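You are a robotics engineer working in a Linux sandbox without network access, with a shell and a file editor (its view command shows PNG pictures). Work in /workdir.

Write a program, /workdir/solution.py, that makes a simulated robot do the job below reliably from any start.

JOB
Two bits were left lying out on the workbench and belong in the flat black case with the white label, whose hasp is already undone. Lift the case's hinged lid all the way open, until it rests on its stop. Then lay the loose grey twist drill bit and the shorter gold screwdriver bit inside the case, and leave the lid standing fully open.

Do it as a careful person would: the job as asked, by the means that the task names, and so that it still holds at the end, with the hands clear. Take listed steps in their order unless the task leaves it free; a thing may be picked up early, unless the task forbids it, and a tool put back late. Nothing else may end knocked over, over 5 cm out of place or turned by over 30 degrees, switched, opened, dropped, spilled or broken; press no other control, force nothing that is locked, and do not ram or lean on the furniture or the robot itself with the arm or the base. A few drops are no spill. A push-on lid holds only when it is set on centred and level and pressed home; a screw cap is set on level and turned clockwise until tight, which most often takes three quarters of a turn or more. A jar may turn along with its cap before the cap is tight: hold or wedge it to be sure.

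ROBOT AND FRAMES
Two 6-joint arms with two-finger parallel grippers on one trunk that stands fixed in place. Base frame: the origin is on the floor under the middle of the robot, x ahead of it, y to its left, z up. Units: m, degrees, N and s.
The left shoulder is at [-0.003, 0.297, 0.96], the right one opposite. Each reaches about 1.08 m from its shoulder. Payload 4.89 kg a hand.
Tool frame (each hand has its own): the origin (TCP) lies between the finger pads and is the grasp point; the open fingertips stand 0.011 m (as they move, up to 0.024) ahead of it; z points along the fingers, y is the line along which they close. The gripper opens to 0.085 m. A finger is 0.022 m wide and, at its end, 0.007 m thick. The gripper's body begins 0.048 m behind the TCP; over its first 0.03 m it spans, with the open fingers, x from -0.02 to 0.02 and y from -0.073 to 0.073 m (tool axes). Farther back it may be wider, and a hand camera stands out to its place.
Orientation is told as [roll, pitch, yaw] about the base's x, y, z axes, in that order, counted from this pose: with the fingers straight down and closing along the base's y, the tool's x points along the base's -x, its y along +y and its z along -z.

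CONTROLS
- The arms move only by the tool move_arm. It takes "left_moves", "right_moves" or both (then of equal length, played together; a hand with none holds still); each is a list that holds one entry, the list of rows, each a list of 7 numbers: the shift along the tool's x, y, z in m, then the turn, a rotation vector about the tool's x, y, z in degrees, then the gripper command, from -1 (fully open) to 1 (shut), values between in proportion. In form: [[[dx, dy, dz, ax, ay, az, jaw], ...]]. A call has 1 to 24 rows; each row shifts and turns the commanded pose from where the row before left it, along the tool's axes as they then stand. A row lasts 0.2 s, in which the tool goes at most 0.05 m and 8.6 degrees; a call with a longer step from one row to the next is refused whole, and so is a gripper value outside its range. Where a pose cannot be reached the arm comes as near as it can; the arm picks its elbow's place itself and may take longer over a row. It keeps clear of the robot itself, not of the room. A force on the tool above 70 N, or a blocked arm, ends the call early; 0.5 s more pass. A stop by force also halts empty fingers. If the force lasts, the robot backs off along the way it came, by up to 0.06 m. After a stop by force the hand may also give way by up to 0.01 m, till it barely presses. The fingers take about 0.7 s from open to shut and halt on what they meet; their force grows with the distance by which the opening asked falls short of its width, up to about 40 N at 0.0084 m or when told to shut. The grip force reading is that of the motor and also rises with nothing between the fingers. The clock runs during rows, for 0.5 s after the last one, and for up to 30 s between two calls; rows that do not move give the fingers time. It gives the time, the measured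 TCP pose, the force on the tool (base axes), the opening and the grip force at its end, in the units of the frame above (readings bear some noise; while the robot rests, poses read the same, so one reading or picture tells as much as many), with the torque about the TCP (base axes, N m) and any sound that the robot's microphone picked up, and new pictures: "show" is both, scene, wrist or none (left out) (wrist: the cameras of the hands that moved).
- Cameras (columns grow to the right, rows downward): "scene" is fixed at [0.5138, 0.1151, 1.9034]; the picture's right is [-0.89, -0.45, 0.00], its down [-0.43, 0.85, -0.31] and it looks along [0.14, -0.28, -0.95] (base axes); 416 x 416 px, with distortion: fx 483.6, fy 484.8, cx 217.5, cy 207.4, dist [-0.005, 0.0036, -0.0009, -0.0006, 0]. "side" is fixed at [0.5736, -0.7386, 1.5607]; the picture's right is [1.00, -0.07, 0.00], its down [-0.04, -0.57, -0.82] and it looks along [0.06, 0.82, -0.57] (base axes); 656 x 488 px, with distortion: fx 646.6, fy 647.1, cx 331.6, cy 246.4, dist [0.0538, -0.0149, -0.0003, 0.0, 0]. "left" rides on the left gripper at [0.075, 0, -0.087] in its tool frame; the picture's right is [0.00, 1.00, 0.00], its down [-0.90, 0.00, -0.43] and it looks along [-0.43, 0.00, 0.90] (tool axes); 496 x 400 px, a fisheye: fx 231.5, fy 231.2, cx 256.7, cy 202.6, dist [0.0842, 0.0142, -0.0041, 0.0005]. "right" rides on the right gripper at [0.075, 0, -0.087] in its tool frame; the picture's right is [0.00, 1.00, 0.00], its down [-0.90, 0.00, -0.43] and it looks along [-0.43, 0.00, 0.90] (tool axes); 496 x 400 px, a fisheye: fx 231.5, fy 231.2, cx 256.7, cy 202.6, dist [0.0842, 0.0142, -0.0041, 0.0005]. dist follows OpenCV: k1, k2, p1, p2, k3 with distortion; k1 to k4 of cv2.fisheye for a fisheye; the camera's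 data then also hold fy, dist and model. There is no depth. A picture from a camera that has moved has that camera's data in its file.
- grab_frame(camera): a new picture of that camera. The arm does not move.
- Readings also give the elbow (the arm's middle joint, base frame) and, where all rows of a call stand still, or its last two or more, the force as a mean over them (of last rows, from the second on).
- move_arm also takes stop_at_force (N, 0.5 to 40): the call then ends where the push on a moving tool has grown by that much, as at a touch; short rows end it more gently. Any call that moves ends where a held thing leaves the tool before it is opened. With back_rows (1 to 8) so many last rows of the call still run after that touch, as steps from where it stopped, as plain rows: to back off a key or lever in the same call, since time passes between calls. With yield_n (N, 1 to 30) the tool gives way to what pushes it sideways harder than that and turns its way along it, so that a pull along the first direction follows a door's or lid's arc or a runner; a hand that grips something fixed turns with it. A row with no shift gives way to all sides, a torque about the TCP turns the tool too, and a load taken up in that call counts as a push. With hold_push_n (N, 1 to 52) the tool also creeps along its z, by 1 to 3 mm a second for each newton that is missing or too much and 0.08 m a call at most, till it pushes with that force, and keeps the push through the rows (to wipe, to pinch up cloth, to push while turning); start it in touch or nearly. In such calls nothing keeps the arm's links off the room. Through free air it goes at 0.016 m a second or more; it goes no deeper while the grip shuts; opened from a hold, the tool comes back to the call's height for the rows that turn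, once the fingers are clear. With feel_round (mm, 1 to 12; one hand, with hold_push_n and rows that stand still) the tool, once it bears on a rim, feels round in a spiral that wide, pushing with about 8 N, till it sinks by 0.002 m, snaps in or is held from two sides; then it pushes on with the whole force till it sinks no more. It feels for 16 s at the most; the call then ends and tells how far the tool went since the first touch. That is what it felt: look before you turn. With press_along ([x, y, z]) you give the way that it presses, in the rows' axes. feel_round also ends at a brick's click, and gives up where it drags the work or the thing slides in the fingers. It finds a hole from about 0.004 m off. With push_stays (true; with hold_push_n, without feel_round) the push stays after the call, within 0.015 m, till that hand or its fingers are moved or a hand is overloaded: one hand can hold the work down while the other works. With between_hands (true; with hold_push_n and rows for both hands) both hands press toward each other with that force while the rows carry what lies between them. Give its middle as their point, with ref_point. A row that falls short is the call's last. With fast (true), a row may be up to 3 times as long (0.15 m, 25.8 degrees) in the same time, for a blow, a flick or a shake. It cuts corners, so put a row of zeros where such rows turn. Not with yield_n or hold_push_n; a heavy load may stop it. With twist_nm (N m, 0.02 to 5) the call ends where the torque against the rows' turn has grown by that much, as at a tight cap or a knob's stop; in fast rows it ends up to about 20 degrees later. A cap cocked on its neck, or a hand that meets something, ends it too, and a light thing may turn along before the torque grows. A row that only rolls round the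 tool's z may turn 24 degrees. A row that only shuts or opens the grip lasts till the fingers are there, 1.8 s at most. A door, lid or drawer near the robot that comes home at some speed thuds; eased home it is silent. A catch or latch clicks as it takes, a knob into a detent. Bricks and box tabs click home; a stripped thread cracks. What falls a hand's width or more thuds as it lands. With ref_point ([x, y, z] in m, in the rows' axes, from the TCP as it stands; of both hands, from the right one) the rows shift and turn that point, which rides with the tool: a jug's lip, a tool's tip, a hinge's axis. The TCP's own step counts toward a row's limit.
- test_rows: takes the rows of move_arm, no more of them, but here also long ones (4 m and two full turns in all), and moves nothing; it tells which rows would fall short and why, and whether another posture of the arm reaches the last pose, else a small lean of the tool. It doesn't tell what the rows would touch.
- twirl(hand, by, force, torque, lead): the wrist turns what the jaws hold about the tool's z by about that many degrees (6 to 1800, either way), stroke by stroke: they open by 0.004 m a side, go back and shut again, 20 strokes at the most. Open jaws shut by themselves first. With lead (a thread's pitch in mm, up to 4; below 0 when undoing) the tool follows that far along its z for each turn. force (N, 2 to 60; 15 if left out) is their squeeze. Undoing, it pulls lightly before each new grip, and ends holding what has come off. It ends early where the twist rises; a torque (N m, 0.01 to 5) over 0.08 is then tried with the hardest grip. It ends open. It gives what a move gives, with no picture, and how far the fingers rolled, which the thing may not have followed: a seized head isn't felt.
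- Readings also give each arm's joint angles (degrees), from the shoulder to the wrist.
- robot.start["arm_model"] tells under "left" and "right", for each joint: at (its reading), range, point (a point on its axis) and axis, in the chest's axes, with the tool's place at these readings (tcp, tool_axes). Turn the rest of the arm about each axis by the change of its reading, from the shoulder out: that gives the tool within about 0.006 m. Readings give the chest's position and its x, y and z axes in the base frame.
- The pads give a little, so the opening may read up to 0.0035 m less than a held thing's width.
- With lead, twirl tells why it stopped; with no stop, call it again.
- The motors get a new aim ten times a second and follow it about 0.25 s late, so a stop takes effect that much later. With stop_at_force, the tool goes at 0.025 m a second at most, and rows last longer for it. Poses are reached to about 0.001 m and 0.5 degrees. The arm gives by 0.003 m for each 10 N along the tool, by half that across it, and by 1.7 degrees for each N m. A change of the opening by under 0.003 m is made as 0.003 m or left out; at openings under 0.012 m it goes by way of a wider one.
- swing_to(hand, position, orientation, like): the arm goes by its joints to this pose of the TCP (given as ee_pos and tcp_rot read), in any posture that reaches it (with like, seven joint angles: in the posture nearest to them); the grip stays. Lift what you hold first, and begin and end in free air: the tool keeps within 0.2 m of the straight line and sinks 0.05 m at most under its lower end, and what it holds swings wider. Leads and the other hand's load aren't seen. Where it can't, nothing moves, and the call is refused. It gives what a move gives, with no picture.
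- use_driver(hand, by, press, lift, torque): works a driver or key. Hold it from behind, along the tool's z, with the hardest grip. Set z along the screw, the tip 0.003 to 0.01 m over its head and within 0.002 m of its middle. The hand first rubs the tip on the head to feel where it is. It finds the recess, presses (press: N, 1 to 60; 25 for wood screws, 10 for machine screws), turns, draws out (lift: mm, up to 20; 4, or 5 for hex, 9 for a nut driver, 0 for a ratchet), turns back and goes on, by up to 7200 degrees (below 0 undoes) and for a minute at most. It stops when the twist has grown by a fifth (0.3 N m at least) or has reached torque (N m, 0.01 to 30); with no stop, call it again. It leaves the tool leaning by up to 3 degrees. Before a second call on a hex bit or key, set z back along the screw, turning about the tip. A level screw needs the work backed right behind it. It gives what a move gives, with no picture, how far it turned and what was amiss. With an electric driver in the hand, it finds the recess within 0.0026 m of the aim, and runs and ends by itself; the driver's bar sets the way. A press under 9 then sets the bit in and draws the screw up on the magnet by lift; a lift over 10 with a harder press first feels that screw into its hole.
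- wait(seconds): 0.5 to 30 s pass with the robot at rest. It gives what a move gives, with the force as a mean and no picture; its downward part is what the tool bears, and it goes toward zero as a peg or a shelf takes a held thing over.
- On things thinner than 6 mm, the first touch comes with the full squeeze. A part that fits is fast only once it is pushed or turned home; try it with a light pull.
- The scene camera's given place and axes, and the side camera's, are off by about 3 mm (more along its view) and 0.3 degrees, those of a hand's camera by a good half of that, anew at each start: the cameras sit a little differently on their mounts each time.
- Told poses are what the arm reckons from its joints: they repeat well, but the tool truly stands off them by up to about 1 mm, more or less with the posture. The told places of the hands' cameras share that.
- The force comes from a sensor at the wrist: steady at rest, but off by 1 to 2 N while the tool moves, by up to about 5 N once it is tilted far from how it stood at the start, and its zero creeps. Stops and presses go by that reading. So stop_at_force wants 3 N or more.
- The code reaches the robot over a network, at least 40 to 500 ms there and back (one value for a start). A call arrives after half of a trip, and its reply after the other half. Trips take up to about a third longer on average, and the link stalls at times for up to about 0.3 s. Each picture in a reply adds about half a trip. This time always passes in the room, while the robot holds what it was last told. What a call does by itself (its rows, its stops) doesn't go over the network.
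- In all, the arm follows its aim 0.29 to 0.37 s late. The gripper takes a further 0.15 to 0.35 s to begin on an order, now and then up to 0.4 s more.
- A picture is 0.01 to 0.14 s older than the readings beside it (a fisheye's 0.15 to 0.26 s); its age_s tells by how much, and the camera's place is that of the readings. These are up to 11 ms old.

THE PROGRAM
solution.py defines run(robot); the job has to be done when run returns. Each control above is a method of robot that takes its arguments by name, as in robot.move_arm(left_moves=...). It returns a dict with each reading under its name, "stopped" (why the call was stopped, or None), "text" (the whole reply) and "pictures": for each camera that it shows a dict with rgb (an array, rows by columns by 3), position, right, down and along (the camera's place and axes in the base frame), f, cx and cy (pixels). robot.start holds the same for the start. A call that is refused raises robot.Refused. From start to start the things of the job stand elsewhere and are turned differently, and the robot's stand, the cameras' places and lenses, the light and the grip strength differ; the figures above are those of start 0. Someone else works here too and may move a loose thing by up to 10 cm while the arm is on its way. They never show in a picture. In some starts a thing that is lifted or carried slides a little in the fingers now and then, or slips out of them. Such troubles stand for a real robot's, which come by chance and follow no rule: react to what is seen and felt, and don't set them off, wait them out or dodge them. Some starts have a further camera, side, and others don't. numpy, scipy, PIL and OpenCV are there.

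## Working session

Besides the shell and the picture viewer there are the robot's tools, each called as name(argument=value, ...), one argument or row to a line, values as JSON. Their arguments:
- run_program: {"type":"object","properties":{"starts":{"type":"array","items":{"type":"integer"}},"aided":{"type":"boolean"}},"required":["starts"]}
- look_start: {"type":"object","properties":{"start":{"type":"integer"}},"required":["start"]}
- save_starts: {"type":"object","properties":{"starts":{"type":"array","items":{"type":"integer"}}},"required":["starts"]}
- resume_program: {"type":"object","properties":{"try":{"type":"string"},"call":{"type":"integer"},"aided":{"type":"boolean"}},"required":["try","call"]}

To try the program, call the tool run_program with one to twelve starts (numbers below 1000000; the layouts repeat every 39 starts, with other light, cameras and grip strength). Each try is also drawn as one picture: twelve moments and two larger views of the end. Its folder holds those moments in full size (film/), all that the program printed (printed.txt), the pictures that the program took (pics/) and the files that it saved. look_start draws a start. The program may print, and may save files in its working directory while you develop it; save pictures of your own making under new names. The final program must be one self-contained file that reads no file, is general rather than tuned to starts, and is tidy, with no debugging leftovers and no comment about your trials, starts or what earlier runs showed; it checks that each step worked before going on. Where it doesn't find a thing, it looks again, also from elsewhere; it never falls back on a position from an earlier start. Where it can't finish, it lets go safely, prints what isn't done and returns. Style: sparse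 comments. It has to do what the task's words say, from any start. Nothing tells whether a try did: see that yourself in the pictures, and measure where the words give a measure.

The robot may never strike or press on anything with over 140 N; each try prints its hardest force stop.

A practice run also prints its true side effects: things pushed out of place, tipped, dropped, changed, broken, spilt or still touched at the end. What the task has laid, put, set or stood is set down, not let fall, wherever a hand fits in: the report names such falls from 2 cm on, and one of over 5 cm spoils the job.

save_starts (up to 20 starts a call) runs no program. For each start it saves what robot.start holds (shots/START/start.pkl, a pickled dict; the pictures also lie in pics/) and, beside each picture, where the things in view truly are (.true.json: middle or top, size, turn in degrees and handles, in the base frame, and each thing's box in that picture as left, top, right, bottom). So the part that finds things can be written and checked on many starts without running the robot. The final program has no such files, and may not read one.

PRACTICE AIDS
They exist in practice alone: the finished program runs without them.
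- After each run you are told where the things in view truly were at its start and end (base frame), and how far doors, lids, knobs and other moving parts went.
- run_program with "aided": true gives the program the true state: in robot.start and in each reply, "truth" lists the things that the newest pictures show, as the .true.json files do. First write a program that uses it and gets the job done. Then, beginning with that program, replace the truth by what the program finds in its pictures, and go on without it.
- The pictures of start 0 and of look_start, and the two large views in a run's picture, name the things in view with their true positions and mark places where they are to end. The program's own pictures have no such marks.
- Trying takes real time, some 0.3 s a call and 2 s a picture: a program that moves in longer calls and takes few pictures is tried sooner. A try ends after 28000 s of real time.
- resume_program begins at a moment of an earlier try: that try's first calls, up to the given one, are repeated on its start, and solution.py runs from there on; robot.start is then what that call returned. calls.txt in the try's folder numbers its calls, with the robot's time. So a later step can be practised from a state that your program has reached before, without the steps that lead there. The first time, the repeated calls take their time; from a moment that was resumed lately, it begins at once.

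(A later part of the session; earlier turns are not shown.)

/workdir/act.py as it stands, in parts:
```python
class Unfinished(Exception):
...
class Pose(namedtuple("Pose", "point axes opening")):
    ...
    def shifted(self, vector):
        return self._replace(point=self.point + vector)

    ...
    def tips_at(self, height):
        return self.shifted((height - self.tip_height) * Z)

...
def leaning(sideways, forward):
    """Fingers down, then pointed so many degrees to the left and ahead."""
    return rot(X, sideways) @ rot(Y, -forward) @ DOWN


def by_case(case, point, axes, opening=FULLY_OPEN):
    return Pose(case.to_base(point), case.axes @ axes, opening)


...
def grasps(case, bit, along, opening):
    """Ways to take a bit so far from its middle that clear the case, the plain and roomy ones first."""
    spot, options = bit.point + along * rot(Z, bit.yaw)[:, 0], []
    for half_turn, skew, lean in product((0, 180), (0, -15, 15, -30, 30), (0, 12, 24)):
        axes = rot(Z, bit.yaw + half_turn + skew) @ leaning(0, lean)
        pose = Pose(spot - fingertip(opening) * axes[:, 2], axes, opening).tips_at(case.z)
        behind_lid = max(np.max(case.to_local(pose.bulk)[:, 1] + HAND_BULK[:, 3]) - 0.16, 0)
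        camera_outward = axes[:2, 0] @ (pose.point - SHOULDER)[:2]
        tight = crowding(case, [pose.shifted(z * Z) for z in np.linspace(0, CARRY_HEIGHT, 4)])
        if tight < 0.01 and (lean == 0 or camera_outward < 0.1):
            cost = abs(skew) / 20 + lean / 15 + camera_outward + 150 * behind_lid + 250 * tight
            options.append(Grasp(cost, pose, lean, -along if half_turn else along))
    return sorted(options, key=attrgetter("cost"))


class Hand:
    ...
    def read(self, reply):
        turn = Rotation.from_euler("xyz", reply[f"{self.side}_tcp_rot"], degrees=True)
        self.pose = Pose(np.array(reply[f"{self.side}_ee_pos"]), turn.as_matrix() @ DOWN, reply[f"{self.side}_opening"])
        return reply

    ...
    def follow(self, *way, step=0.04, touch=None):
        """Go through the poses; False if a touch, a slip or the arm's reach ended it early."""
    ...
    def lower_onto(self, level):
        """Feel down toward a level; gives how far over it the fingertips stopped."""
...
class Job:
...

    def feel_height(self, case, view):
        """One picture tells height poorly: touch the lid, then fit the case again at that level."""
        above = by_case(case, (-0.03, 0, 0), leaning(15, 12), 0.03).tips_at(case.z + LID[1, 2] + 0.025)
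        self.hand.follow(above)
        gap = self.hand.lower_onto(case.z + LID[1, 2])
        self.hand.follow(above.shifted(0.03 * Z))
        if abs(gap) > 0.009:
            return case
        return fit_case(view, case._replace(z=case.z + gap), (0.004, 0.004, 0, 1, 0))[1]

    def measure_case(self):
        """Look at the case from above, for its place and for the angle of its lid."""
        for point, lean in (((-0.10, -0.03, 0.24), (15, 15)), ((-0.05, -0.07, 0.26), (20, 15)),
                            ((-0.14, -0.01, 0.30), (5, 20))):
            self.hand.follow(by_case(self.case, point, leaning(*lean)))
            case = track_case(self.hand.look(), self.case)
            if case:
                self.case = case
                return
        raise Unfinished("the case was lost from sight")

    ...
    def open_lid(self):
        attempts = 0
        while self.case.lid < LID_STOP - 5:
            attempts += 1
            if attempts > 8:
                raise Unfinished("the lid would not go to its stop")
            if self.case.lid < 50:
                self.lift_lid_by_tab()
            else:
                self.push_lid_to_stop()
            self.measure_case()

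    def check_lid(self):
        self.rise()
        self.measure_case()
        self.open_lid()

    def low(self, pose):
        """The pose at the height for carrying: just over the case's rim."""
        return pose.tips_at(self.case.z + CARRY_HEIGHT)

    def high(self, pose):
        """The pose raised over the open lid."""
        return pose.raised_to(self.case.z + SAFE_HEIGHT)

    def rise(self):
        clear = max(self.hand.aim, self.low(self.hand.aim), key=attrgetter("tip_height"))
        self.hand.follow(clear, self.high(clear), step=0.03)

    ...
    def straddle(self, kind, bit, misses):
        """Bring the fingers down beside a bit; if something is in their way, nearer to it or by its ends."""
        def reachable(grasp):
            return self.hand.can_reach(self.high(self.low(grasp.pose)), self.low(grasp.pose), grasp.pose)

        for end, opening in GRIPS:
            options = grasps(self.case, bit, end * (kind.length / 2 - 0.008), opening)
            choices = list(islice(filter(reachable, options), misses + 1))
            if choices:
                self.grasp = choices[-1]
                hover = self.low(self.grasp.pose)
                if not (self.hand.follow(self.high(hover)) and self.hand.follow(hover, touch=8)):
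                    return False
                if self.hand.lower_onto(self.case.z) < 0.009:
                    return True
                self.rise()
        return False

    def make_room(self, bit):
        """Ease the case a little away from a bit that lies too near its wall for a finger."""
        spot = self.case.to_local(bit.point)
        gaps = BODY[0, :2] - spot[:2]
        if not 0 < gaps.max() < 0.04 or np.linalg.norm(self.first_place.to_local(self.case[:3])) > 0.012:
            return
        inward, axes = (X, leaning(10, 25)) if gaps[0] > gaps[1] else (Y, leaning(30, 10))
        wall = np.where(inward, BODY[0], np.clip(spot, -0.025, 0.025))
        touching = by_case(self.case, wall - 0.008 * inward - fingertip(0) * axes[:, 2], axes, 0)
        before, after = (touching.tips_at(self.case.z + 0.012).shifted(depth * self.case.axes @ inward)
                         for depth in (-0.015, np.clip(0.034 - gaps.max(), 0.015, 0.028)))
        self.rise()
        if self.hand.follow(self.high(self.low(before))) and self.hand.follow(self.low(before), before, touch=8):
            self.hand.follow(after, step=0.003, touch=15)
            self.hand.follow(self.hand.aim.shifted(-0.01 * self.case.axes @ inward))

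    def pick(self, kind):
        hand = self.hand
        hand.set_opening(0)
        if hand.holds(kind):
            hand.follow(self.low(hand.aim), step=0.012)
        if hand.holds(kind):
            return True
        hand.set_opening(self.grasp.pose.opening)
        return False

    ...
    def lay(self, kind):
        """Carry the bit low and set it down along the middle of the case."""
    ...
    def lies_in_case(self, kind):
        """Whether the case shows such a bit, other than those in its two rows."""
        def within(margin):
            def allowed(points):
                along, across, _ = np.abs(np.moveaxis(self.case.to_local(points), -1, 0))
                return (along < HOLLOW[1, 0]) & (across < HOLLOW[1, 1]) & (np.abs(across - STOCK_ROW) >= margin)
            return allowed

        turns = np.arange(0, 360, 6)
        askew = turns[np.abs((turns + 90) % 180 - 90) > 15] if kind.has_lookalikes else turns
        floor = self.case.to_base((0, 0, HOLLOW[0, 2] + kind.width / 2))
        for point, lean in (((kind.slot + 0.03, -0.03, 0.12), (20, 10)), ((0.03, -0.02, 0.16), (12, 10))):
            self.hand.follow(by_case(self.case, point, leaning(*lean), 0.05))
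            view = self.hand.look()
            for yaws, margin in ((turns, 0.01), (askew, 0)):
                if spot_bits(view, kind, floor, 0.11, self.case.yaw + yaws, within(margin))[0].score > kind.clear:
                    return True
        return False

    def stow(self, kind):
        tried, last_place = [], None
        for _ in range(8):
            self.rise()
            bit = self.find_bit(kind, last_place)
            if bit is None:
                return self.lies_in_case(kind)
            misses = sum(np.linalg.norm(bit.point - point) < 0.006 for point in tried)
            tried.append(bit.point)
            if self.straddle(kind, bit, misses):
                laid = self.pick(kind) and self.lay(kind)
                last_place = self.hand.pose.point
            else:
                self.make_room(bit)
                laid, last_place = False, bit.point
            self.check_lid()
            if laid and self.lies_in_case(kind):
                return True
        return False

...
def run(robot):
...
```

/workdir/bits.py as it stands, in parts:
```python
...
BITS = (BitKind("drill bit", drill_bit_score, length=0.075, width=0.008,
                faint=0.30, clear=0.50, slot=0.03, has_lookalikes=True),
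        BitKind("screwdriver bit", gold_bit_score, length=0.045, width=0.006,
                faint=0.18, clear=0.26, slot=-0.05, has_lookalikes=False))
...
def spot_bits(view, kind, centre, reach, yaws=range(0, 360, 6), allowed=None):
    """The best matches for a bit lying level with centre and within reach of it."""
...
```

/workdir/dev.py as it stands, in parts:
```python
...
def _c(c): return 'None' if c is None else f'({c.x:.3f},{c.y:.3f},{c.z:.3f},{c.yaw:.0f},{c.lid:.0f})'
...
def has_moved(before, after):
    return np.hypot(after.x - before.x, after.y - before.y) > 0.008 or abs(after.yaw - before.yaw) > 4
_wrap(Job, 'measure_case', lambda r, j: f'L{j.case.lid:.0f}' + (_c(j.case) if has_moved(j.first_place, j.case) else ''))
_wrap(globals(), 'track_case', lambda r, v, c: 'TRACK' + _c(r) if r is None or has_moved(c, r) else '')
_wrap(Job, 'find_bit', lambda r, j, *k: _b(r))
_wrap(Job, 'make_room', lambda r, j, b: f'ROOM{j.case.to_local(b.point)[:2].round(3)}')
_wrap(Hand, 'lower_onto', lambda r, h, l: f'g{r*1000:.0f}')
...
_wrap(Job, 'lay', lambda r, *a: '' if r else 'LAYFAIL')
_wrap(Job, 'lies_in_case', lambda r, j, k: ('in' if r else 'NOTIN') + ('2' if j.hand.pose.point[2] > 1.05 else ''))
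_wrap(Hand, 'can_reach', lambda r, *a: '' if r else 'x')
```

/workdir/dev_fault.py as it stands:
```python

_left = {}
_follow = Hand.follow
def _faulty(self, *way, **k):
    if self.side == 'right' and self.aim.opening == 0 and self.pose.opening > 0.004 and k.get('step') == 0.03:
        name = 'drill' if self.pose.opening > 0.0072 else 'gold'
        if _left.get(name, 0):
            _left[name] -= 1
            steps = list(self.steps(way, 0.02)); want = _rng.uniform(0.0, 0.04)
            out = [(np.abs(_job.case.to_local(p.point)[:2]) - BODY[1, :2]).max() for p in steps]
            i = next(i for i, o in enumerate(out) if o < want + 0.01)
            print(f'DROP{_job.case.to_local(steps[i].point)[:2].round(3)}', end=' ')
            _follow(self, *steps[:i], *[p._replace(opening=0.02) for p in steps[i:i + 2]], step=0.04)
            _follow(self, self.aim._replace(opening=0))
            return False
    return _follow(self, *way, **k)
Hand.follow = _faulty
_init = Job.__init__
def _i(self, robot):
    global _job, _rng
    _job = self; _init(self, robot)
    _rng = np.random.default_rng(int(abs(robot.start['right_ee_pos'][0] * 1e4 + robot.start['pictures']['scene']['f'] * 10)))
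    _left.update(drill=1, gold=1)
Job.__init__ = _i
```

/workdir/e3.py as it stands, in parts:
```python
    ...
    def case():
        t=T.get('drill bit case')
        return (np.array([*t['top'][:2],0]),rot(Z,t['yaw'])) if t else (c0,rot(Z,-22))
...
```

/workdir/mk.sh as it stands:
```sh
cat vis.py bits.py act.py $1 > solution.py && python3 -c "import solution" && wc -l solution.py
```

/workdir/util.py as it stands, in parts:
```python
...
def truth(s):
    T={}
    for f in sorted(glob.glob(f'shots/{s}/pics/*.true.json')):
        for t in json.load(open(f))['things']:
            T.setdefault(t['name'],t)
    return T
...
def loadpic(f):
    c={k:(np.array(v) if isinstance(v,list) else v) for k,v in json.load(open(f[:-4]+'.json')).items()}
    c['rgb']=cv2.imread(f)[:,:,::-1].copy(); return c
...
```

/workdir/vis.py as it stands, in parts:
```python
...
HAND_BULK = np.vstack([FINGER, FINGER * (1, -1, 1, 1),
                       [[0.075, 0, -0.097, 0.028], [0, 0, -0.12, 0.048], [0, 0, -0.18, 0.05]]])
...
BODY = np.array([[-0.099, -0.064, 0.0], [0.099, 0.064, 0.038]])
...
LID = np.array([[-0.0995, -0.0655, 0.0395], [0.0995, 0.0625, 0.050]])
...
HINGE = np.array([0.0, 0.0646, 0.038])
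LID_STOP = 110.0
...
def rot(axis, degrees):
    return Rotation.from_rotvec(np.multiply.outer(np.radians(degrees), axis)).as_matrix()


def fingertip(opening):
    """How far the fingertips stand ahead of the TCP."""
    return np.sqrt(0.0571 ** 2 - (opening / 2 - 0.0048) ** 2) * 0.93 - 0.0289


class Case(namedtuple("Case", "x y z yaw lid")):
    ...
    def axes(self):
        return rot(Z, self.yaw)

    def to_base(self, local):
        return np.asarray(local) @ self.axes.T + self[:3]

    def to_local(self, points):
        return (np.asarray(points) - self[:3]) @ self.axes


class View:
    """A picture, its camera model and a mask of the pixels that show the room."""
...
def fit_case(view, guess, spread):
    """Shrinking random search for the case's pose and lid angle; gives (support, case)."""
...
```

run_program(
  starts=[2,3,7,1,9,10],
)

```text
start 2: the program ran to its end; ended at 429 s after 214 calls; force stops 0; side effects: drill bit was let fall 5 cm into its place; picture: runs/017_start2/film.png
truly, at the start (base frame, m): drill bit case lid middle [0.855, -0.046, 0.945], turned to 0.2 degrees (shut 0.0, open 110.0); drill bit middle [0.678, -0.128, 0.904], turned 132.0 degrees; drill bit case top [0.855, -0.045, 0.905], turned -22.0 degrees; driver bit middle [0.676, 0.064, 0.902], turned -74.0 degrees; exterior wood glue bottle middle [0.822, -0.355, 1.01], turned -50.0 degrees; insulating tape roll middle [0.725, -0.205, 0.909], turned 0.0 degrees; long treated stud middle [0.704, 0.275, 1.101], turned -1.0 degrees; maple offcut middle [0.805, -0.26, 0.906], turned -30.0 degrees
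truly, at the end (base frame, m): drill bit case lid middle [0.892, 0.042, 0.999], turned to 110.0 degrees (shut 0.0, open 110.0); drill bit middle [0.767, -0.099, 0.904], turned 154.0 degrees; drill bit case top [0.855, -0.044, 0.905], turned -23.0 degrees; driver bit middle [0.804, -0.022, 0.908], turned 157.0 degrees; exterior wood glue bottle middle [0.822, -0.355, 1.01], turned -50.0 degrees; insulating tape roll middle [0.725, -0.205, 0.909], turned 0.0 degrees; maple offcut middle [0.805, -0.26, 0.906], turned -30.0 degrees; long treated stud middle [0.704, 0.275, 1.101], turned -1.0 degrees
truly, parts that move: drill bit case lid turns from 0 (shut) to 110 (open) degrees: 0.2 at the start, -0 to 110 on the way, 110 at the end; drill bit case hasp turns from 0 (shut) to 80 (open) degrees: 80 at the start, 80 to 80 on the way, 80 at the end; steel hinge leaf turns from 0 (shut) to 175 (open) degrees: 0 at the start, 0 to 0 on the way, 0 at the end
g1 L62 L110 (0.73,0.680,-0.129,133) g1 DROP[-0.057 -0.082] LAYFAIL L109 (0.69,0.770,-0.101,151) g9 EMPTY/lean24,oh0.029 L110 (0.77,0.770,-0.100,150) g9 EMPTY/lean24,oh0.029 L109 (0.67,0.770,-0.100,152) g9 EMPTY/lean24,oh0.029 L109 (0.56,0.770,-0.100,151) g9 EMPTY/lean0,oh0.029 L109 (0.77,0.770,-0.100,152) g9 EMPTY/lean24,oh0.029 L109 (0.70,0.770,-0.100,152) g9 EMPTY/lean24,oh0.029 L109 (0.68,0.770,-0.100,152) g9 EMPTY/lean24,oh0.029 L109 (0.49,0.676,0.068,286) g-0 DROP[-0.142  0.017] LAYFAIL L109 (0.55,0.730,0.030,50) g0 g0 L109 in L109 Not done: lay the drill bit in the case

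start 3: the program ran to its end; ended at 257 s after 125 calls; force stops 0; side effects: none; picture: runs/017_start3/film.png
truly, at the start (base frame, m): drill bit case lid middle [0.855, -0.046, 0.945], turned to 0.2 degrees (shut 0.0, open 110.0); drill bit middle [0.658, -0.136, 0.904], turned 118.0 degrees; drill bit case top [0.855, -0.045, 0.905], turned -22.0 degrees; driver bit middle [0.696, 0.019, 0.903], turned -91.0 degrees; long treated stud middle [0.704, 0.275, 1.101], turned -1.0 degrees; insulating tape roll middle [0.725, -0.205, 0.909], turned 0.0 degrees; exterior wood glue bottle middle [0.822, -0.355, 1.01], turned -50.0 degrees; drill bit case hasp middle [0.823, -0.124, 0.946], turned to 80.0 degrees (shut 0.0, open 80.0); maple offcut middle [0.805, -0.26, 0.906], turned -30.0 degrees; spray gun cup middle [0.823, 0.202, 0.952], turned -30.0 degrees
truly, at the end (base frame, m): drill bit case lid middle [0.892, 0.042, 0.999], turned to 110.0 degrees (shut 0.0, open 110.0); drill bit middle [0.88, -0.057, 0.909], turned 157.0 degrees; drill bit case top [0.855, -0.044, 0.905], turned -23.0 degrees; driver bit middle [0.807, -0.023, 0.908], turned 158.0 degrees; insulating tape roll middle [0.725, -0.205, 0.909], turned 0.0 degrees; exterior wood glue bottle middle [0.822, -0.355, 1.01], turned -50.0 degrees; maple offcut middle [0.805, -0.26, 0.906], turned -30.0 degrees; long treated stud middle [0.704, 0.275, 1.101], turned -1.0 degrees
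truly, parts that move: drill bit case lid turns from 0 (shut) to 110 (open) degrees: 0.2 at the start, -0 to 110 on the way, 110 at the end; drill bit case hasp turns from 0 (shut) to 80 (open) degrees: 80 at the start, 80 to 80 on the way, 80 at the end; steel hinge leaf turns from 0 (shut) to 175 (open) degrees: 0 at the start, 0 to 0 on the way, 0 at the end
g-3 L62 L110 (0.76,0.659,-0.140,119) g1 DROP[-0.069 -0.097] LAYFAIL L110 (0.72,0.739,-0.118,145) g1 EMPTY L111 (0.70,0.686,-0.077,143) g1 g-0 L110 in (0.53,0.696,0.023,90) g-0 DROP[-0.121 -0.001] LAYFAIL L110 (0.62,0.741,0.003,64) g1 /lean24,oh-0.014 g0 L110 in L110 Done: the lid stands open and both bits lie in the case.

start 7: the program ran to its end; ended at 279 s after 125 calls; force stops 0; side effects: none; picture: runs/017_start7/film.png
truly, at the start (base frame, m): drill bit case lid middle [0.805, 0.054, 0.945], turned to 0.2 degrees (shut 0.0, open 110.0); drill bit middle [0.66, -0.03, 0.904], turned 90.0 degrees; drill bit case top [0.805, 0.055, 0.905], turned -22.0 degrees; driver bit middle [0.626, 0.152, 0.902], turned 17.0 degrees; long treated stud middle [0.654, 0.375, 1.101], turned -1.0 degrees; spray gun cup middle [0.773, 0.302, 0.952], turned -30.0 degrees; pine offcut middle [0.76, 0.205, 0.916], turned -20.0 degrees
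truly, at the end (base frame, m): drill bit case lid middle [0.842, 0.142, 0.999], turned to 110.0 degrees (shut 0.0, open 110.0); drill bit middle [0.833, 0.044, 0.909], turned -23.0 degrees; drill bit case top [0.805, 0.056, 0.905], turned -23.0 degrees; driver bit middle [0.761, 0.075, 0.908], turned -23.0 degrees; long treated stud middle [0.654, 0.375, 1.101], turned -1.0 degrees
truly, parts that move: drill bit case lid turns from 0 (shut) to 110 (open) degrees: 0.2 at the start, -0 to 110 on the way, 110 at the end; drill bit case hasp turns from 0 (shut) to 80 (open) degrees: 80 at the start, 80 to 80 on the way, 80 at the end; steel hinge leaf turns from 0 (shut) to 175 (open) degrees: 0 at the start, 0 to 0 on the way, 0 at the end
g-5 L62 L109 (0.84,0.661,-0.033,90) g1 EMPTY L110 (0.78,0.628,0.027,90) g1 DROP[-0.108 -0.075] LAYFAIL L109 (0.69,0.658,0.036,60) g1 g0 L109 in (0.63,0.624,0.152,16) g0 DROP[-0.127  0.006] LAYFAIL L110 (0.49,0.678,0.122,355) g-0 g0 L110 in L109 Done: the lid stands open and both bits lie in the case.

start 1: the program ran to its end; ended at 292 s after 130 calls; force stops 0; side effects: none; picture: runs/017_start1/film.png
truly, at the start (base frame, m): drill bit case lid middle [0.805, 0.004, 0.945], turned to 0.2 degrees (shut 0.0, open 110.0); drill bit middle [0.604, -0.107, 0.904], turned 72.0 degrees; drill bit case top [0.805, 0.005, 0.905], turned -22.0 degrees; driver bit middle [0.617, 0.107, 0.902], turned -125.0 degrees; long treated stud middle [0.654, 0.325, 1.101], turned -1.0 degrees; insulating tape roll middle [0.675, -0.155, 0.909], turned 0.0 degrees; spray gun cup middle [0.773, 0.252, 0.952], turned -30.0 degrees; pine offcut middle [0.76, 0.155, 0.916], turned -20.0 degrees; exterior wood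 glue bottle middle [0.772, -0.305, 1.01], turned -50.0 degrees
truly, at the end (base frame, m): drill bit case lid middle [0.842, 0.092, 0.999], turned to 110.0 degrees (shut 0.0, open 110.0); drill bit middle [0.835, -0.008, 0.909], turned -22.0 degrees; drill bit case top [0.805, 0.006, 0.905], turned -23.0 degrees; driver bit middle [0.761, 0.023, 0.908], turned 157.0 degrees; long treated stud middle [0.654, 0.325, 1.101], turned -1.0 degrees; insulating tape roll middle [0.675, -0.155, 0.909], turned 0.0 degrees; exterior wood glue bottle middle [0.772, -0.305, 1.01], turned -50.0 degrees
truly, parts that move: drill bit case lid turns from 0 (shut) to 110 (open) degrees: 0.2 at the start, -0 to 110 on the way, 110 at the end; drill bit case hasp turns from 0 (shut) to 80 (open) degrees: 80 at the start, 80 to 80 on the way, 80 at the end; steel hinge leaf turns from 0 (shut) to 175 (open) degrees: 0 at the start, 0 to 0 on the way, 0 at the end
g1 L62 L109 (0.74,0.605,-0.110,72) g1 DROP[-0.043 -0.081] LAYFAIL L110 (0.65,0.729,-0.066,2) g1 g-0 L110 in2 (0.56,0.621,0.107,56) g-0 DROP[-0.117  0.007] LAYFAIL L110 (0.45,0.698,0.059,193) g1 STOP[ is now the measured one [ 0. -1.  0.] op0.0] EMPTY L110 (0.30,0.689,0.061,169) g1 g1 L110 in L110 Done: the lid stands open and both bits lie in the case.

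start 9: the program ran to its end; ended at 228 s after 113 calls; force stops 0; side effects: none; picture: runs/017_start9/film.png
truly, at the start (base frame, m): drill bit case lid middle [0.755, 0.004, 0.945], turned to 0.2 degrees (shut 0.0, open 110.0); drill bit middle [0.61, -0.08, 0.904], turned 90.0 degrees; drill bit case top [0.755, 0.005, 0.905], turned -22.0 degrees; driver bit middle [0.598, 0.064, 0.903], turned 120.0 degrees; long treated stud middle [0.604, 0.325, 1.101], turned -1.0 degrees; spray gun cup middle [0.723, 0.252, 0.952], turned -30.0 degrees; pine offcut middle [0.71, 0.155, 0.916], turned -20.0 degrees; insulating tape roll middle [0.625, -0.155, 0.909], turned 0.0 degrees; exterior wood glue bottle middle [0.722, -0.305, 1.01], turned -50.0 degrees; drill bit case hasp middle [0.723, -0.074, 0.946], turned to 80.0 degrees (shut 0.0, open 80.0); maple offcut middle [0.705, -0.21, 0.906], turned -30.0 degrees
truly, at the end (base frame, m): drill bit case lid middle [0.792, 0.092, 0.999], turned to 110.0 degrees (shut 0.0, open 110.0); drill bit middle [0.781, -0.004, 0.909], turned -23.0 degrees; drill bit case top [0.755, 0.006, 0.905], turned -23.0 degrees; driver bit middle [0.713, 0.023, 0.908], turned -22.0 degrees; long treated stud middle [0.604, 0.325, 1.101], turned -1.0 degrees; insulating tape roll middle [0.625, -0.155, 0.909], turned 0.0 degrees; exterior wood glue bottle middle [0.722, -0.305, 1.01], turned -50.0 degrees; maple offcut middle [0.705, -0.21, 0.906], turned -30.0 degrees
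truly, parts that move: drill bit case lid turns from 0 (shut) to 110 (open) degrees: 0.2 at the start, -0 to 110 on the way, 110 at the end; drill bit case hasp turns from 0 (shut) to 80 (open) degrees: 80 at the start, 80 to 80 on the way, 80 at the end; steel hinge leaf turns from 0 (shut) to 175 (open) degrees: 0 at the start, 0 to 0 on the way, 0 at the end
g-2 L63 L110 (0.64,0.609,-0.083,90) g1 DROP[-0.067 -0.105] LAYFAIL L110 (0.65,0.644,-0.089,53) g1 g0 L111 in (0.30,0.598,0.060,120) g1 DROP[-0.142 -0.008] LAYFAIL L109 (0.39,0.609,0.053,270) g1 g1 L110 in L111 Done: the lid stands open and both bits lie in the case.

start 10: the program ran to its end; ended at 318 s after 158 calls; force stops 0; side effects: none; picture: runs/017_start10/film.png
truly, at the start (base frame, m): drill bit case lid middle [0.855, -0.046, 0.945], turned to 0.2 degrees (shut 0.0, open 110.0); drill bit middle [0.71, -0.13, 0.904], turned 90.0 degrees; drill bit case top [0.855, -0.045, 0.905], turned -22.0 degrees; driver bit middle [0.665, 0.111, 0.902], turned 118.0 degrees; long treated stud middle [0.704, 0.275, 1.101], turned -1.0 degrees; insulating tape roll middle [0.725, -0.205, 0.909], turned 0.0 degrees; exterior wood glue bottle middle [0.822, -0.355, 1.01], turned -50.0 degrees; maple offcut middle [0.805, -0.26, 0.906], turned -30.0 degrees
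truly, at the end (base frame, m): drill bit case lid middle [0.914, 0.032, 0.999], turned to 110.0 degrees (shut 0.0, open 110.0); drill bit middle [0.906, -0.066, 0.909], turned -22.0 degrees; drill bit case top [0.877, -0.054, 0.905], turned -22.0 degrees; driver bit middle [0.834, -0.035, 0.908], turned -22.0 degrees; insulating tape roll middle [0.725, -0.205, 0.909], turned 0.0 degrees; exterior wood glue bottle middle [0.822, -0.355, 1.01], turned -50.0 degrees; long treated stud middle [0.704, 0.275, 1.101], turned -1.0 degrees; maple offcut middle [0.805, -0.26, 0.906], turned -30.0 degrees
truly, parts that move: drill bit case lid turns from 0 (shut) to 110 (open) degrees: 0.2 at the start, -0 to 110 on the way, 110 at the end; drill bit case hasp turns from 0 (shut) to 80 (open) degrees: 80 at the start, 80 to 80 on the way, 80 at the end; steel hinge leaf turns from 0 (shut) to 175 (open) degrees: 0 at the start, 0 to 0 on the way, 0 at the end
g1 L63 L111 (0.78,0.711,-0.134,90) g1 EMPTY L109 (0.79,0.691,-0.052,92) g1 DROP[-0.138 -0.065] LAYFAIL L109 (0.71,0.708,-0.049,73) g1 g0 L109 in2 (0.43,0.667,0.105,117) g-0 DROP[-0.113  0.021] LAYFAIL L109 (0.55,0.756,0.016,236) g1 STOP[ is now the measured one [-0. -0.  3.] op0.0] EMPTY/lean24,oh-0.014 L109 (0.57,0.761,0.017,231) ROOM[-0.111  0.021] TRACK(0.877,-0.055,0.899,-22,109) L109(0.877,-0.055,0.899,-22,109) (0.57,0.761,0.016,51) g1 /lean12,oh0.000 g1 L109(0.877,-0.055,0.899,-22,109) in L109(0.877,-0.055,0.899,-22,109) Done: the lid stands open and both bits lie in the case.
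```

```bash
cd /workdir && python3 - <<'EOF'
def sub(f, a, b):
    s=open(f).read(); assert s.count(a)==1,(f,a,s.count(a)); open(f,'w').write(s.replace(a,b))
sub('act.py','''        pose = Pose(spot - fingertip(opening) * axes[:, 2], axes, opening).tips_at(case.z)
''','''        wide = opening + 0.025 * abs(np.tan(np.radians(skew)))
        pose = Pose(spot - fingertip(wide) * axes[:, 2], axes, wide).tips_at(case.z)
''')
sub('act.py','end * (kind.length / 2 - 0.008)','end * (kind.length / 2 - 0.011)')
sub('act.py','if self.hand.lower_onto(self.case.z) < 0.009:','if self.hand.lower_onto(self.case.z) < 0.004 + 0.001 * misses:')
sub('act.py','''> 0.012:
            return
''','''> 0.012:
            return False
''')
sub('act.py','''        self.rise()
        if self.hand.follow(self.high(self.low(before))) and self.hand.follow(self.low(before), before, touch=8):
            self.hand.follow(after, step=0.003, touch=15)
            self.hand.follow(self.hand.aim.shifted(-0.01 * self.case.axes @ inward))
''','''        if self.hand.follow(self.high(self.low(before))) and self.hand.follow(self.low(before), before, touch=8):
            self.hand.follow(after, step=0.003, touch=15)
            self.hand.follow(self.hand.aim.shifted(-0.01 * self.case.axes @ inward))
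        self.check_lid()
        return True
''')
sub('act.py','''            tried.append(bit.point)
            if self.straddle(kind, bit, misses):
                laid = self.pick(kind) and self.lay(kind)
                last_place = self.hand.pose.point
            else:
                self.make_room(bit)
                laid, last_place = False, bit.point
            self.check_lid()
''','''            if misses and self.make_room(bit):
                tried, misses = [], 0
            tried.append(bit.point)
            held = self.straddle(kind, bit, misses) and self.pick(kind)
            laid = held and self.lay(kind)
            last_place = self.hand.pose.point if held else bit.point
            self.check_lid()
''')
sub('dev.py',"lambda r, j, b: f'ROOM","lambda r, j, b: r and f'ROOM")
EOF
cat > tin.py <<'EOF'
from util import loadpic,truth
import glob,sys,json,pickle
exec(open('vis.py').read()+open('bits.py').read())
from multiprocessing import Pool
cv2.setNumThreads(1)
def hand(p,w):
    C=np.array([p['right'],p['down'],p['along']]).T; T=np.array([[0,1,0],[-.9,0,-.43],[-.43,0,.9]],float); T/=np.linalg.norm(T,axis=1)[:,None]
    R=C@T; return p['position']-R@[.075,0,-.087],R,w
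def job(run):
    s=int(run.split('start')[1])%39; T=truth(s); c=np.array(T['drill bit case lid']['centre']); case=Case(c[0],c[1]+.002,.9,-22.5,110); out=[]
    for f in sorted(glob.glob(run+'/pics/*_right.png'))[1:]:
        p=loadpic(f); h=hand(p,.05); l=case.to_local(h[0])
        if abs(l[2]-.12)<.008 and abs(l[1]+.03)<.01 and -h[1][2,2]>.9: which=1; kind=BITS[0] if l[0]>.03 else BITS[1]
        elif abs(l[2]-.16)<.005 and abs(l[0]-.03)<.012 and abs(l[1]+.02)<.01: which=2; kind=BITS[0]
        else: continue
        v=View(p,h); floor=case.to_base((0,0,.005+kind.width/2)); turns=np.arange(0,360,6)
        def loc(P): return np.abs(np.moveaxis(case.to_local(P),-1,0))
        def lane(P): a,b,_=loc(P); return (a<.095)&(b<.018)
        def outer(P): a,b,_=loc(P); return (a<.095)&(b>.038)&(b<.06)
        def al(P): a,b,_=loc(P); return (a<.095)&(b<.06)
        ask=turns[np.abs((turns+90)%180-90)>15]
        out.append((kind.name,which,f[5:16],*[round(spot_bits(v,kind,floor,.11,case.yaw+y,m)[0].score,2) for y,m in ((turns,lane),(turns,outer),(ask,al))]))
    return out
R=sum(Pool(2).map(job,sorted(glob.glob('runs/01[1347]_*'))),[])
for kind in BITS:
    L=[r for r in R if r[0]==kind.name and r[1]==1]
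    print(kind.name,len(L),'lane',sorted(r[3] for r in L),'\n outer',sorted(r[4] for r in L)[-6:],'askew',sorted(r[5] for r in L)[-6:])
print([r for r in R if r[1]==2])
EOF
python3 tin.py
```

```text
drill bit 31 lane [0.45, 0.48, 0.53, 0.54, 0.56, 0.57, 0.6, 0.6, 0.64, 0.65, 0.65, 0.67, 0.67, 0.67, 0.67, 0.68, 0.69, 0.69, 0.7, 0.7, 0.7, 0.71, 0.75, 0.75, 0.79, 0.81, 0.87, 0.88, 0.88, 0.89, 0.9] 
 outer [0.46, 0.46, 0.47, 0.47, 0.49, 0.5] askew [0.33, 0.34, 0.36, 0.36, 0.38, 0.42]
screwdriver bit 33 lane [0.69, 0.72, 0.72, 0.72, 0.74, 0.74, 0.76, 0.76, 0.76, 0.77, 0.77, 0.77, 0.77, 0.78, 0.78, 0.78, 0.79, 0.8, 0.8, 0.8, 0.8, 0.8, 0.8, 0.81, 0.81, 0.81, 0.82, 0.82, 0.83, 0.83, 0.84, 0.88, 0.9] 
 outer [0.24, 0.24, 0.24, 0.25, 0.25, 0.26] askew [0.26, 0.26, 0.26, 0.26, 0.27, 0.28]
[('drill bit', 2, '017_start1/', 0.61, 0.16, 0.2), ('drill bit', 2, '017_start10', 0.63, 0.17, 0.23)]
```

```bash
cd /workdir && python3 - <<'EOF'
s=open('tin.py').read()
s=s.replace("        out.append((kind.name,which","        b=spot_bits(v,kind,floor,.11,case.yaw+turns,outer)[0]; b2=spot_bits(v,kind,floor,.11,case.yaw+ask,al)[0]\n        out.append((kind.name,round(b.score,2),case.to_local(b.point)[:2].round(3).tolist(),round(b.yaw-case.yaw),round(b2.score,2),case.to_local(b2.point)[:2].round(3).tolist(),round(b2.yaw-case.yaw))); continue\n        out.append((kind.name,which")
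s=s[:s.index('for kind in BITS:\n    L=')]+"for kind in BITS:\n    [print(r) for r in sorted(r for r in R if r[0]==kind.name)[-6:]]\n"
exec(s)
EOF
```

```text
('drill bit', 0.46, [-0.033, -0.056], 186, 0.34, [0.089, -0.056], 270)
('drill bit', 0.46, [-0.029, -0.056], 186, 0.27, [0.093, -0.058], 264)
('drill bit', 0.47, [-0.028, -0.058], 186, 0.26, [0.092, -0.046], 270)
('drill bit', 0.47, [-0.025, -0.058], 186, 0.3, [0.092, -0.058], 270)
('drill bit', 0.49, [-0.036, -0.059], 186, 0.32, [0.09, -0.058], 270)
('drill bit', 0.5, [-0.036, -0.057], 186, 0.42, [0.095, -0.045], 270)
('screwdriver bit', 0.24, [-0.089, -0.04], 96, 0.24, [-0.089, -0.04], 96)
('screwdriver bit', 0.24, [-0.088, -0.04], 96, 0.25, [-0.089, -0.037], 276)
('screwdriver bit', 0.24, [-0.088, -0.04], 96, 0.26, [-0.088, -0.033], 276)
('screwdriver bit', 0.25, [-0.089, -0.038], 264, 0.25, [-0.09, -0.032], 84)
('screwdriver bit', 0.25, [-0.063, -0.038], 96, 0.26, [-0.062, -0.03], 84)
('screwdriver bit', 0.26, [-0.088, -0.041], 96, 0.26, [-0.087, -0.037], 264)
```

```bash
cd /workdir && python3 - <<'EOF'
def sub(f, a, b):
    s=open(f).read(); assert s.count(a)==1,(f,a,s.count(a)); open(f,'w').write(s.replace(a,b))
sub('act.py','''        for point, lean in (((kind.slot + 0.03, -0.03, 0.12), (20, 10)), ((0.03, -0.02, 0.16), (12, 10))):
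            self.hand.follow(by_case(self.case, point, leaning(*lean), 0.05))
''','''        for point in ((kind.slot + 0.03, -0.02, 0.125), (0.02, -0.02, 0.16), (-0.04, -0.01, 0.15)):
            self.hand.follow(by_case(self.case, point, leaning(12, 10), 0.05))
''')
sub('act.py','within(margin))[0].score > kind.clear:','within(margin))[0].score > 0.5:')
EOF
sh mk.sh "dev.py dev_fault.py"; python3 - <<'EOF'
exec(open('/workdir/vis.py').read()+open('/workdir/bits.py').read()+open('/workdir/act.py').read())
case=Case(.805,-.045,.9,-22,110)
for point in ((.06,-.02,.125),(-.02,-.02,.125),(.02,-.02,.16),(-.04,-.01,.15)):
    p=by_case(case,point,leaning(12,10),.05); c=case.to_local(p.bulk); q=HINGE+(c-HINGE)@rot(X,-110)
    print(point,(np.linalg.norm(q-np.clip(q,*LID),axis=-1)-HAND_BULK[:,3]).min().round(3))
EOF
```

```text
787 solution.py
(0.06, -0.02, 0.125) 0.068
(-0.02, -0.02, 0.125) 0.068
(0.02, -0.02, 0.16) 0.082
(-0.04, -0.01, 0.15) 0.069
```

run_program(
  starts=[2,11,12,13,29,30],
)

```text
start 2: the program ran to its end; ended at 277 s after 127 calls; force stops 0; side effects: none; picture: runs/018_start2/film.png
truly, at the start (base frame, m): drill bit case lid middle [0.855, -0.046, 0.945], turned to 0.2 degrees (shut 0.0, open 110.0); drill bit middle [0.678, -0.128, 0.904], turned 132.0 degrees; drill bit case top [0.855, -0.045, 0.905], turned -22.0 degrees; driver bit middle [0.676, 0.064, 0.902], turned -74.0 degrees; exterior wood glue bottle middle [0.822, -0.355, 1.01], turned -50.0 degrees; insulating tape roll middle [0.725, -0.205, 0.909], turned 0.0 degrees; long treated stud middle [0.704, 0.275, 1.101], turned -1.0 degrees; maple offcut middle [0.805, -0.26, 0.906], turned -30.0 degrees
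truly, at the end (base frame, m): drill bit case lid middle [0.892, 0.042, 0.999], turned to 110.0 degrees (shut 0.0, open 110.0); drill bit middle [0.88, -0.054, 0.909], turned 155.0 degrees; drill bit case top [0.855, -0.044, 0.905], turned -23.0 degrees; driver bit middle [0.806, -0.022, 0.908], turned 157.0 degrees; exterior wood glue bottle middle [0.822, -0.355, 1.01], turned -50.0 degrees; insulating tape roll middle [0.725, -0.205, 0.909], turned 0.0 degrees; maple offcut middle [0.805, -0.26, 0.906], turned -30.0 degrees; long treated stud middle [0.704, 0.275, 1.101], turned -1.0 degrees
truly, parts that move: drill bit case lid turns from 0 (shut) to 110 (open) degrees: 0.2 at the start, -0 to 110 on the way, 110 at the end; drill bit case hasp turns from 0 (shut) to 80 (open) degrees: 80 at the start, 80 to 80 on the way, 80 at the end; steel hinge leaf turns from 0 (shut) to 175 (open) degrees: 0 at the start, 0 to 0 on the way, 0 at the end
g1 L62 L109 (0.77,0.681,-0.129,133) g1 EMPTY L109 (0.77,0.733,-0.120,133) g1 DROP[-0.054 -0.09 ] LAYFAIL L111 (0.69,0.777,-0.100,143) g1 /lean0,oh0.026 g0 L111 in2 (0.49,0.676,0.068,286) g-0 DROP[-0.142  0.016] LAYFAIL L109 (0.52,0.738,0.025,45) g-0 g0 L109 in L109 Done: the lid stands open and both bits lie in the case.

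start 11: the program ran to its end; ended at 284 s after 126 calls; force stops 0; side effects: none; picture: runs/018_start11/film.png
truly, at the start (base frame, m): drill bit case lid middle [0.805, 0.004, 0.945], turned to 0.2 degrees (shut 0.0, open 110.0); drill bit middle [0.613, -0.068, 0.904], turned -28.0 degrees; drill bit case top [0.805, 0.005, 0.905], turned -22.0 degrees; driver bit middle [0.645, 0.131, 0.902], turned -77.0 degrees; long treated stud middle [0.654, 0.325, 1.101], turned -1.0 degrees; insulating tape roll middle [0.675, -0.155, 0.909], turned 0.0 degrees; exterior wood glue bottle middle [0.772, -0.305, 1.01], turned -50.0 degrees
truly, at the end (base frame, m): drill bit case lid middle [0.857, 0.085, 0.999], turned to 110.0 degrees (shut 0.0, open 110.0); drill bit middle [0.849, -0.015, 0.909], turned -24.0 degrees; drill bit case top [0.82, -0.001, 0.905], turned -23.0 degrees; driver bit middle [0.769, 0.021, 0.908], turned 157.0 degrees; long treated stud middle [0.654, 0.325, 1.101], turned -1.0 degrees; insulating tape roll middle [0.675, -0.155, 0.909], turned 0.0 degrees; exterior wood glue bottle middle [0.772, -0.305, 1.01], turned -50.0 degrees
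truly, parts that move: drill bit case lid turns from 0 (shut) to 110 (open) degrees: 0.2 at the start, -0 to 110 on the way, 110 at the end; drill bit case hasp turns from 0 (shut) to 80 (open) degrees: 80 at the start, 80 to 80 on the way, 80 at the end; steel hinge leaf turns from 0 (shut) to 175 (open) degrees: 0 at the start, 0 to 0 on the way, 0 at the end
g-3 L62 L109 (0.73,0.615,-0.068,330) g1 DROP[-0.101 -0.107] LAYFAIL L109 (0.68,0.670,-0.032,325) g1 g0 L109 in2 (0.48,0.645,0.133,283) g-0 DROP[-0.104  0.017] LAYFAIL L109 (0.59,0.716,0.096,241) L109 (0.58,0.716,0.096,242) TRACK(0.819,-0.001,0.899,-23,109) L109(0.819,-0.001,0.899,-23,109) ROOM[-0.134  0.049] g-0 g-0 L109(0.819,-0.002,0.899,-23,109) in L109(0.819,-0.002,0.899,-23,109) Done: the lid stands open and both bits lie in the case.

start 12: the program ran to its end; ended at 300 s after 156 calls; force stops 0; side effects: none; picture: runs/018_start12/film.png
truly, at the start (base frame, m): drill bit case lid middle [0.805, 0.004, 0.945], turned to 0.2 degrees (shut 0.0, open 110.0); drill bit middle [0.625, -0.084, 0.904], turned 178.0 degrees; drill bit case top [0.805, 0.005, 0.905], turned -22.0 degrees; driver bit middle [0.614, 0.154, 0.902], turned 54.0 degrees; long treated stud middle [0.654, 0.325, 1.101], turned -1.0 degrees; insulating tape roll middle [0.675, -0.155, 0.909], turned 0.0 degrees; exterior wood glue bottle middle [0.772, -0.305, 1.01], turned -50.0 degrees; drill bit case hasp middle [0.773, -0.074, 0.946], turned to 80.0 degrees (shut 0.0, open 80.0)
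truly, at the end (base frame, m): 
truly, parts that move: drill bit case lid turns from 0 (shut) to 110 (open) degrees: 0.2 at the start, -0 to 110 on the way, 110 at the end; drill bit case hasp turns from 0 (shut) to 80 (open) degrees: 80 at the start, 80 to 80 on the way, 80 at the end
g-0 L62 L110 (0.61,0.629,-0.081,180) g1 DROP[-0.057 -0.083] LAYFAIL L110 (0.56,0.721,-0.034,158) L111 (0.53,0.721,-0.035,158) TRACK(0.819,0.028,0.899,-27,111) L111(0.819,0.028,0.899,-27,111) ROOM[-0.059 -0.101] g1 g-0 L111(0.818,0.028,0.899,-27,111) in (0.57,0.613,0.151,53) g-0 DROP[-0.113  0.001] LAYFAIL L111(0.819,0.027,0.899,-28,111) (0.42,0.733,0.106,69) L112(0.818,0.027,0.899,-27,112) (0.41,0.732,0.106,68) L108(0.819,0.028,0.899,-27,108) (0.41,0.733,0.106,68) L107(0.819,0.027,0.899,-27,107) (0.41,0.733,0.106,68) L108(0.818,0.028,0.899,-27,108) (0.42,0.732,0.106,69) L108(0.818,0.027,0.899,-27,108) (0.41,0.733,0.106,69) L108(0.818,0.027,0.899,-27,108) (0.41,0.733,0.106,69) L108(0.818,0.028,0.899,-27,108) L108(0.819,0.028,0.899,-27,108) Not done: lay the screwdriver bit in the case

start 13: the program ran to its end; ended at 276 s after 113 calls; force stops 0; side effects: none; picture: runs/018_start13/film.png
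truly, at the start (base frame, m): drill bit case lid middle [0.755, 0.004, 0.945], turned to 0.2 degrees (shut 0.0, open 110.0); drill bit middle [0.61, -0.08, 0.904], turned 90.0 degrees; drill bit case top [0.755, 0.005, 0.905], turned -22.0 degrees; driver bit middle [0.572, 0.119, 0.902], turned 83.0 degrees; insulating tape roll middle [0.625, -0.155, 0.909], turned 0.0 degrees; long treated stud middle [0.604, 0.325, 1.101], turned -1.0 degrees; exterior wood glue bottle middle [0.722, -0.305, 1.01], turned -50.0 degrees; drill bit case hasp middle [0.723, -0.074, 0.946], turned to 80.0 degrees (shut 0.0, open 80.0); maple offcut middle [0.705, -0.21, 0.906], turned -30.0 degrees
truly, at the end (base frame, m): drill bit case lid middle [0.792, 0.091, 0.999], turned to 110.0 degrees (shut 0.0, open 110.0); drill bit middle [0.782, -0.005, 0.909], turned -22.0 degrees; drill bit case top [0.756, 0.005, 0.905], turned -22.0 degrees; driver bit middle [0.709, 0.025, 0.908], turned -23.0 degrees; long treated stud middle [0.604, 0.325, 1.101], turned -1.0 degrees; insulating tape roll middle [0.625, -0.155, 0.909], turned 0.0 degrees; exterior wood glue bottle middle [0.722, -0.305, 1.01], turned -50.0 degrees; maple offcut middle [0.705, -0.21, 0.906], turned -30.0 degrees; drill bit middle [0.703, -0.006, 0.909], turned -22.0 degrees
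truly, parts that move: drill bit case lid turns from 0 (shut) to 110 (open) degrees: 0.2 at the start, -0 to 110 on the way, 110 at the end; drill bit case hasp turns from 0 (shut) to 80 (open) degrees: 80 at the start, 80 to 80 on the way, 80 at the end; steel hinge leaf turns from 0 (shut) to 175 (open) degrees: 0 at the start, 0 to 0 on the way, 0 at the end
g-0 L62 L108 (0.82,0.610,-0.082,90) g1 DROP[-0.062 -0.097] LAYFAIL L108 (0.72,0.643,-0.081,58) g1 g0 L109 in2 (0.65,0.572,0.115,264) g-0 DROP[-0.12   0.011] LAYFAIL L109 (0.58,0.643,0.066,18) g1 g0 L111 in L109 Done: the lid stands open and both bits lie in the case.

start 29: the program ran to its end; ended at 252 s after 130 calls; force stops 0; side effects: none; picture: runs/018_start29/film.png
truly, at the start (base frame, m): drill bit case lid middle [0.755, 0.004, 0.945], turned to 0.2 degrees (shut 0.0, open 110.0); drill bit middle [0.61, -0.08, 0.904], turned 90.0 degrees; drill bit case top [0.755, 0.005, 0.905], turned -22.0 degrees; driver bit middle [0.578, 0.137, 0.902], turned -41.0 degrees; long treated stud middle [0.604, 0.325, 1.101], turned -1.0 degrees; spray gun cup middle [0.723, 0.252, 0.952], turned -30.0 degrees; pine offcut middle [0.71, 0.155, 0.916], turned -20.0 degrees
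truly, at the end (base frame, m): drill bit case lid middle [0.791, 0.092, 0.999], turned to 110.0 degrees (shut 0.0, open 110.0); drill bit middle [0.787, -0.004, 0.909], turned -23.0 degrees; drill bit case top [0.755, 0.006, 0.905], turned -23.0 degrees; driver bit middle [0.715, 0.022, 0.908], turned -23.0 degrees; long treated stud middle [0.604, 0.325, 1.101], turned -1.0 degrees
truly, parts that move: drill bit case lid turns from 0 (shut) to 110 (open) degrees: 0.2 at the start, -0 to 110 on the way, 110 at the end; drill bit case hasp turns from 0 (shut) to 80 (open) degrees: 80 at the start, 80 to 80 on the way, 80 at the end; steel hinge leaf turns from 0 (shut) to 175 (open) degrees: 0 at the start, 0 to 0 on the way, 0 at the end
g8 L62 L109 (0.74,0.611,-0.082,90) g1 DROP[-0.043 -0.077] LAYFAIL L110 (0.63,0.694,-0.081,325) g1 EMPTY L107 (0.61,0.632,-0.087,326) g1 g-0 L107 in2 (0.51,0.575,0.140,318) g-0 DROP[-0.143  0.026] LAYFAIL L110 (0.49,0.621,0.087,343) g-0 g0 L109 in L107 Done: the lid stands open and both bits lie in the case.

start 30: the program ran to its end; ended at 258 s after 124 calls; force stops 0; side effects: none; picture: runs/018_start30/film.png
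truly, at the start (base frame, m): drill bit case lid middle [0.805, 0.054, 0.945], turned to 0.2 degrees (shut 0.0, open 110.0); drill bit middle [0.605, -0.033, 0.904], turned 148.0 degrees; drill bit case top [0.805, 0.055, 0.905], turned -22.0 degrees; driver bit middle [0.656, 0.123, 0.903], turned 87.0 degrees; long treated stud middle [0.654, 0.375, 1.101], turned -1.0 degrees
truly, at the end (base frame, m): drill bit case lid middle [0.855, 0.154, 0.999], turned to 110.0 degrees (shut 0.0, open 110.0); drill bit middle [0.841, 0.06, 0.909], turned 153.0 degrees; drill bit case top [0.813, 0.071, 0.905], turned -26.0 degrees; driver bit middle [0.77, 0.093, 0.908], turned -27.0 degrees; long treated stud middle [0.654, 0.375, 1.101], turned -1.0 degrees
truly, parts that move: drill bit case lid turns from 0 (shut) to 110 (open) degrees: 0.2 at the start, -0 to 110 on the way, 110 at the end; drill bit case hasp turns from 0 (shut) to 80 (open) degrees: 80 at the start, 80 to 80 on the way, 80 at the end; steel hinge leaf turns from 0 (shut) to 175 (open) degrees: 0 at the start, 0 to 0 on the way, 0 at the end
g-4 L63 L110 (0.64,0.607,-0.034,149) g1 DROP[-0.059 -0.082] LAYFAIL L110 (0.60,0.710,0.010,153) L110 (0.60,0.710,0.010,154) TRACK(0.814,0.073,0.899,-26,109) L109(0.814,0.073,0.899,-26,109) ROOM[-0.066 -0.102] g1 g0 L110(0.814,0.071,0.899,-27,110) in (0.52,0.657,0.121,88) g0 DROP[-0.136 -0.021] LAYFAIL L111(0.814,0.071,0.899,-27,111) (0.54,0.677,0.116,66) g1 g1 L110(0.814,0.071,0.899,-27,110) in L110(0.814,0.071,0.899,-27,110) Done: the lid stands open and both bits lie in the case.
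```

```bash
cd /workdir && python3 - <<'EOF'
def sub(f, a, b):
    s=open(f).read(); assert s.count(a)==1,(f,a,s.count(a)); open(f,'w').write(s.replace(a,b))
sub('act.py','for point in ((kind.slot + 0.03, -0.02, 0.125), (0.02, -0.02, 0.16), (-0.04, -0.01, 0.15)):','for point in ((0.02, -0.02, 0.16), (-0.04, -0.01, 0.15), (0.05, -0.02, 0.13)):')
sub('act.py','while self.case.lid < LID_STOP - 5:','while self.case.lid < LID_STOP - 6:')
s=open('act.py').read()
a=s.index('    def feel_height('); b=s.index('    def measure_case(')
s=s[:a]+'''    def feel_height(self, case, view):
        """One picture tells height poorly: touch the lid, then fit the case again at that level."""
        for _ in range(2):
            level = case.z + LID[1, 2]
            above = by_case(case, (-0.03, 0, 0), leaning(15, 12), 0.03).tips_at(level + 0.03)
            self.hand.follow(above)
            gap = self.hand.lower_onto(level)
            self.hand.follow(above.shifted(0.025 * Z))
            sight = view.position - case.to_base(LID[1, 2] * Z)
            guess = Case(*(case[:3] + gap * sight / sight[2]), case.yaw, case.lid)
            case = fit_case(view, guess, (0.004, 0.004, 0, 1, 0))[1]
            if abs(gap) < 0.009:
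                return case
        raise Unfinished("the lid was not felt where it was seen")

'''+s[b:]
a=s.index('    def make_room('); b=s.index('    def pick(')
s=s[:a]+'''    def make_room(self, bit):
        """Ease the case a little away from a bit that lies too near its wall for a finger."""
        case, hand = self.case, self.hand
        spot = case.to_local(bit.point)
        gaps = BODY[0, :2] - spot[:2]
        inward, axes = (X, leaning(10, 25)) if gaps[0] > gaps[1] else (Y, leaning(30, 10))
        way, depth = case.axes @ inward, np.clip(0.034 - gaps.max(), 0.015, 0.028)
        if not 0 < gaps.max() < 0.04 or np.linalg.norm(case[:3] + depth * way - self.first_place[:3]) > 0.041:
            return False
        wall = np.where(inward, BODY[0], np.clip(spot, -0.025, 0.025))
        touching = by_case(case, wall - 0.008 * inward - fingertip(0) * axes[:, 2], axes, 0).tips_at(case.z + 0.012)
        before = touching.shifted(-0.015 * way)
        if hand.follow(self.high(self.low(before))) and hand.follow(self.low(before), before, touch=8):
            hand.follow(touching.shifted(depth * way), step=0.003, touch=15)
            hand.follow(hand.aim.shifted(-0.01 * way))
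        self.check_lid()
        return True

'''+s[b:]
open('act.py','w').write(s)
sub('dev.py',"lambda r, j, b: r and f'ROOM{j.case.to_local(b.point)[:2].round(3)}'","lambda r, j, b: r and 'ROOM'")
sub('dev.py',"f'L{j.case.lid:.0f}' + (_c(j.case) if has_moved(j.first_place, j.case) else '')","f'L{j.case.lid:.0f}'")
sub('dev.py',"('2' if j.hand.pose.point[2] > 1.05 else '')","('2' if j.hand.pose.point[2] - j.case.z < 0.155 else '')")
EOF
sh mk.sh "dev.py dev_fault.py"; awk 'length>120' vis.py bits.py act.py
```

```text
793 solution.py
```

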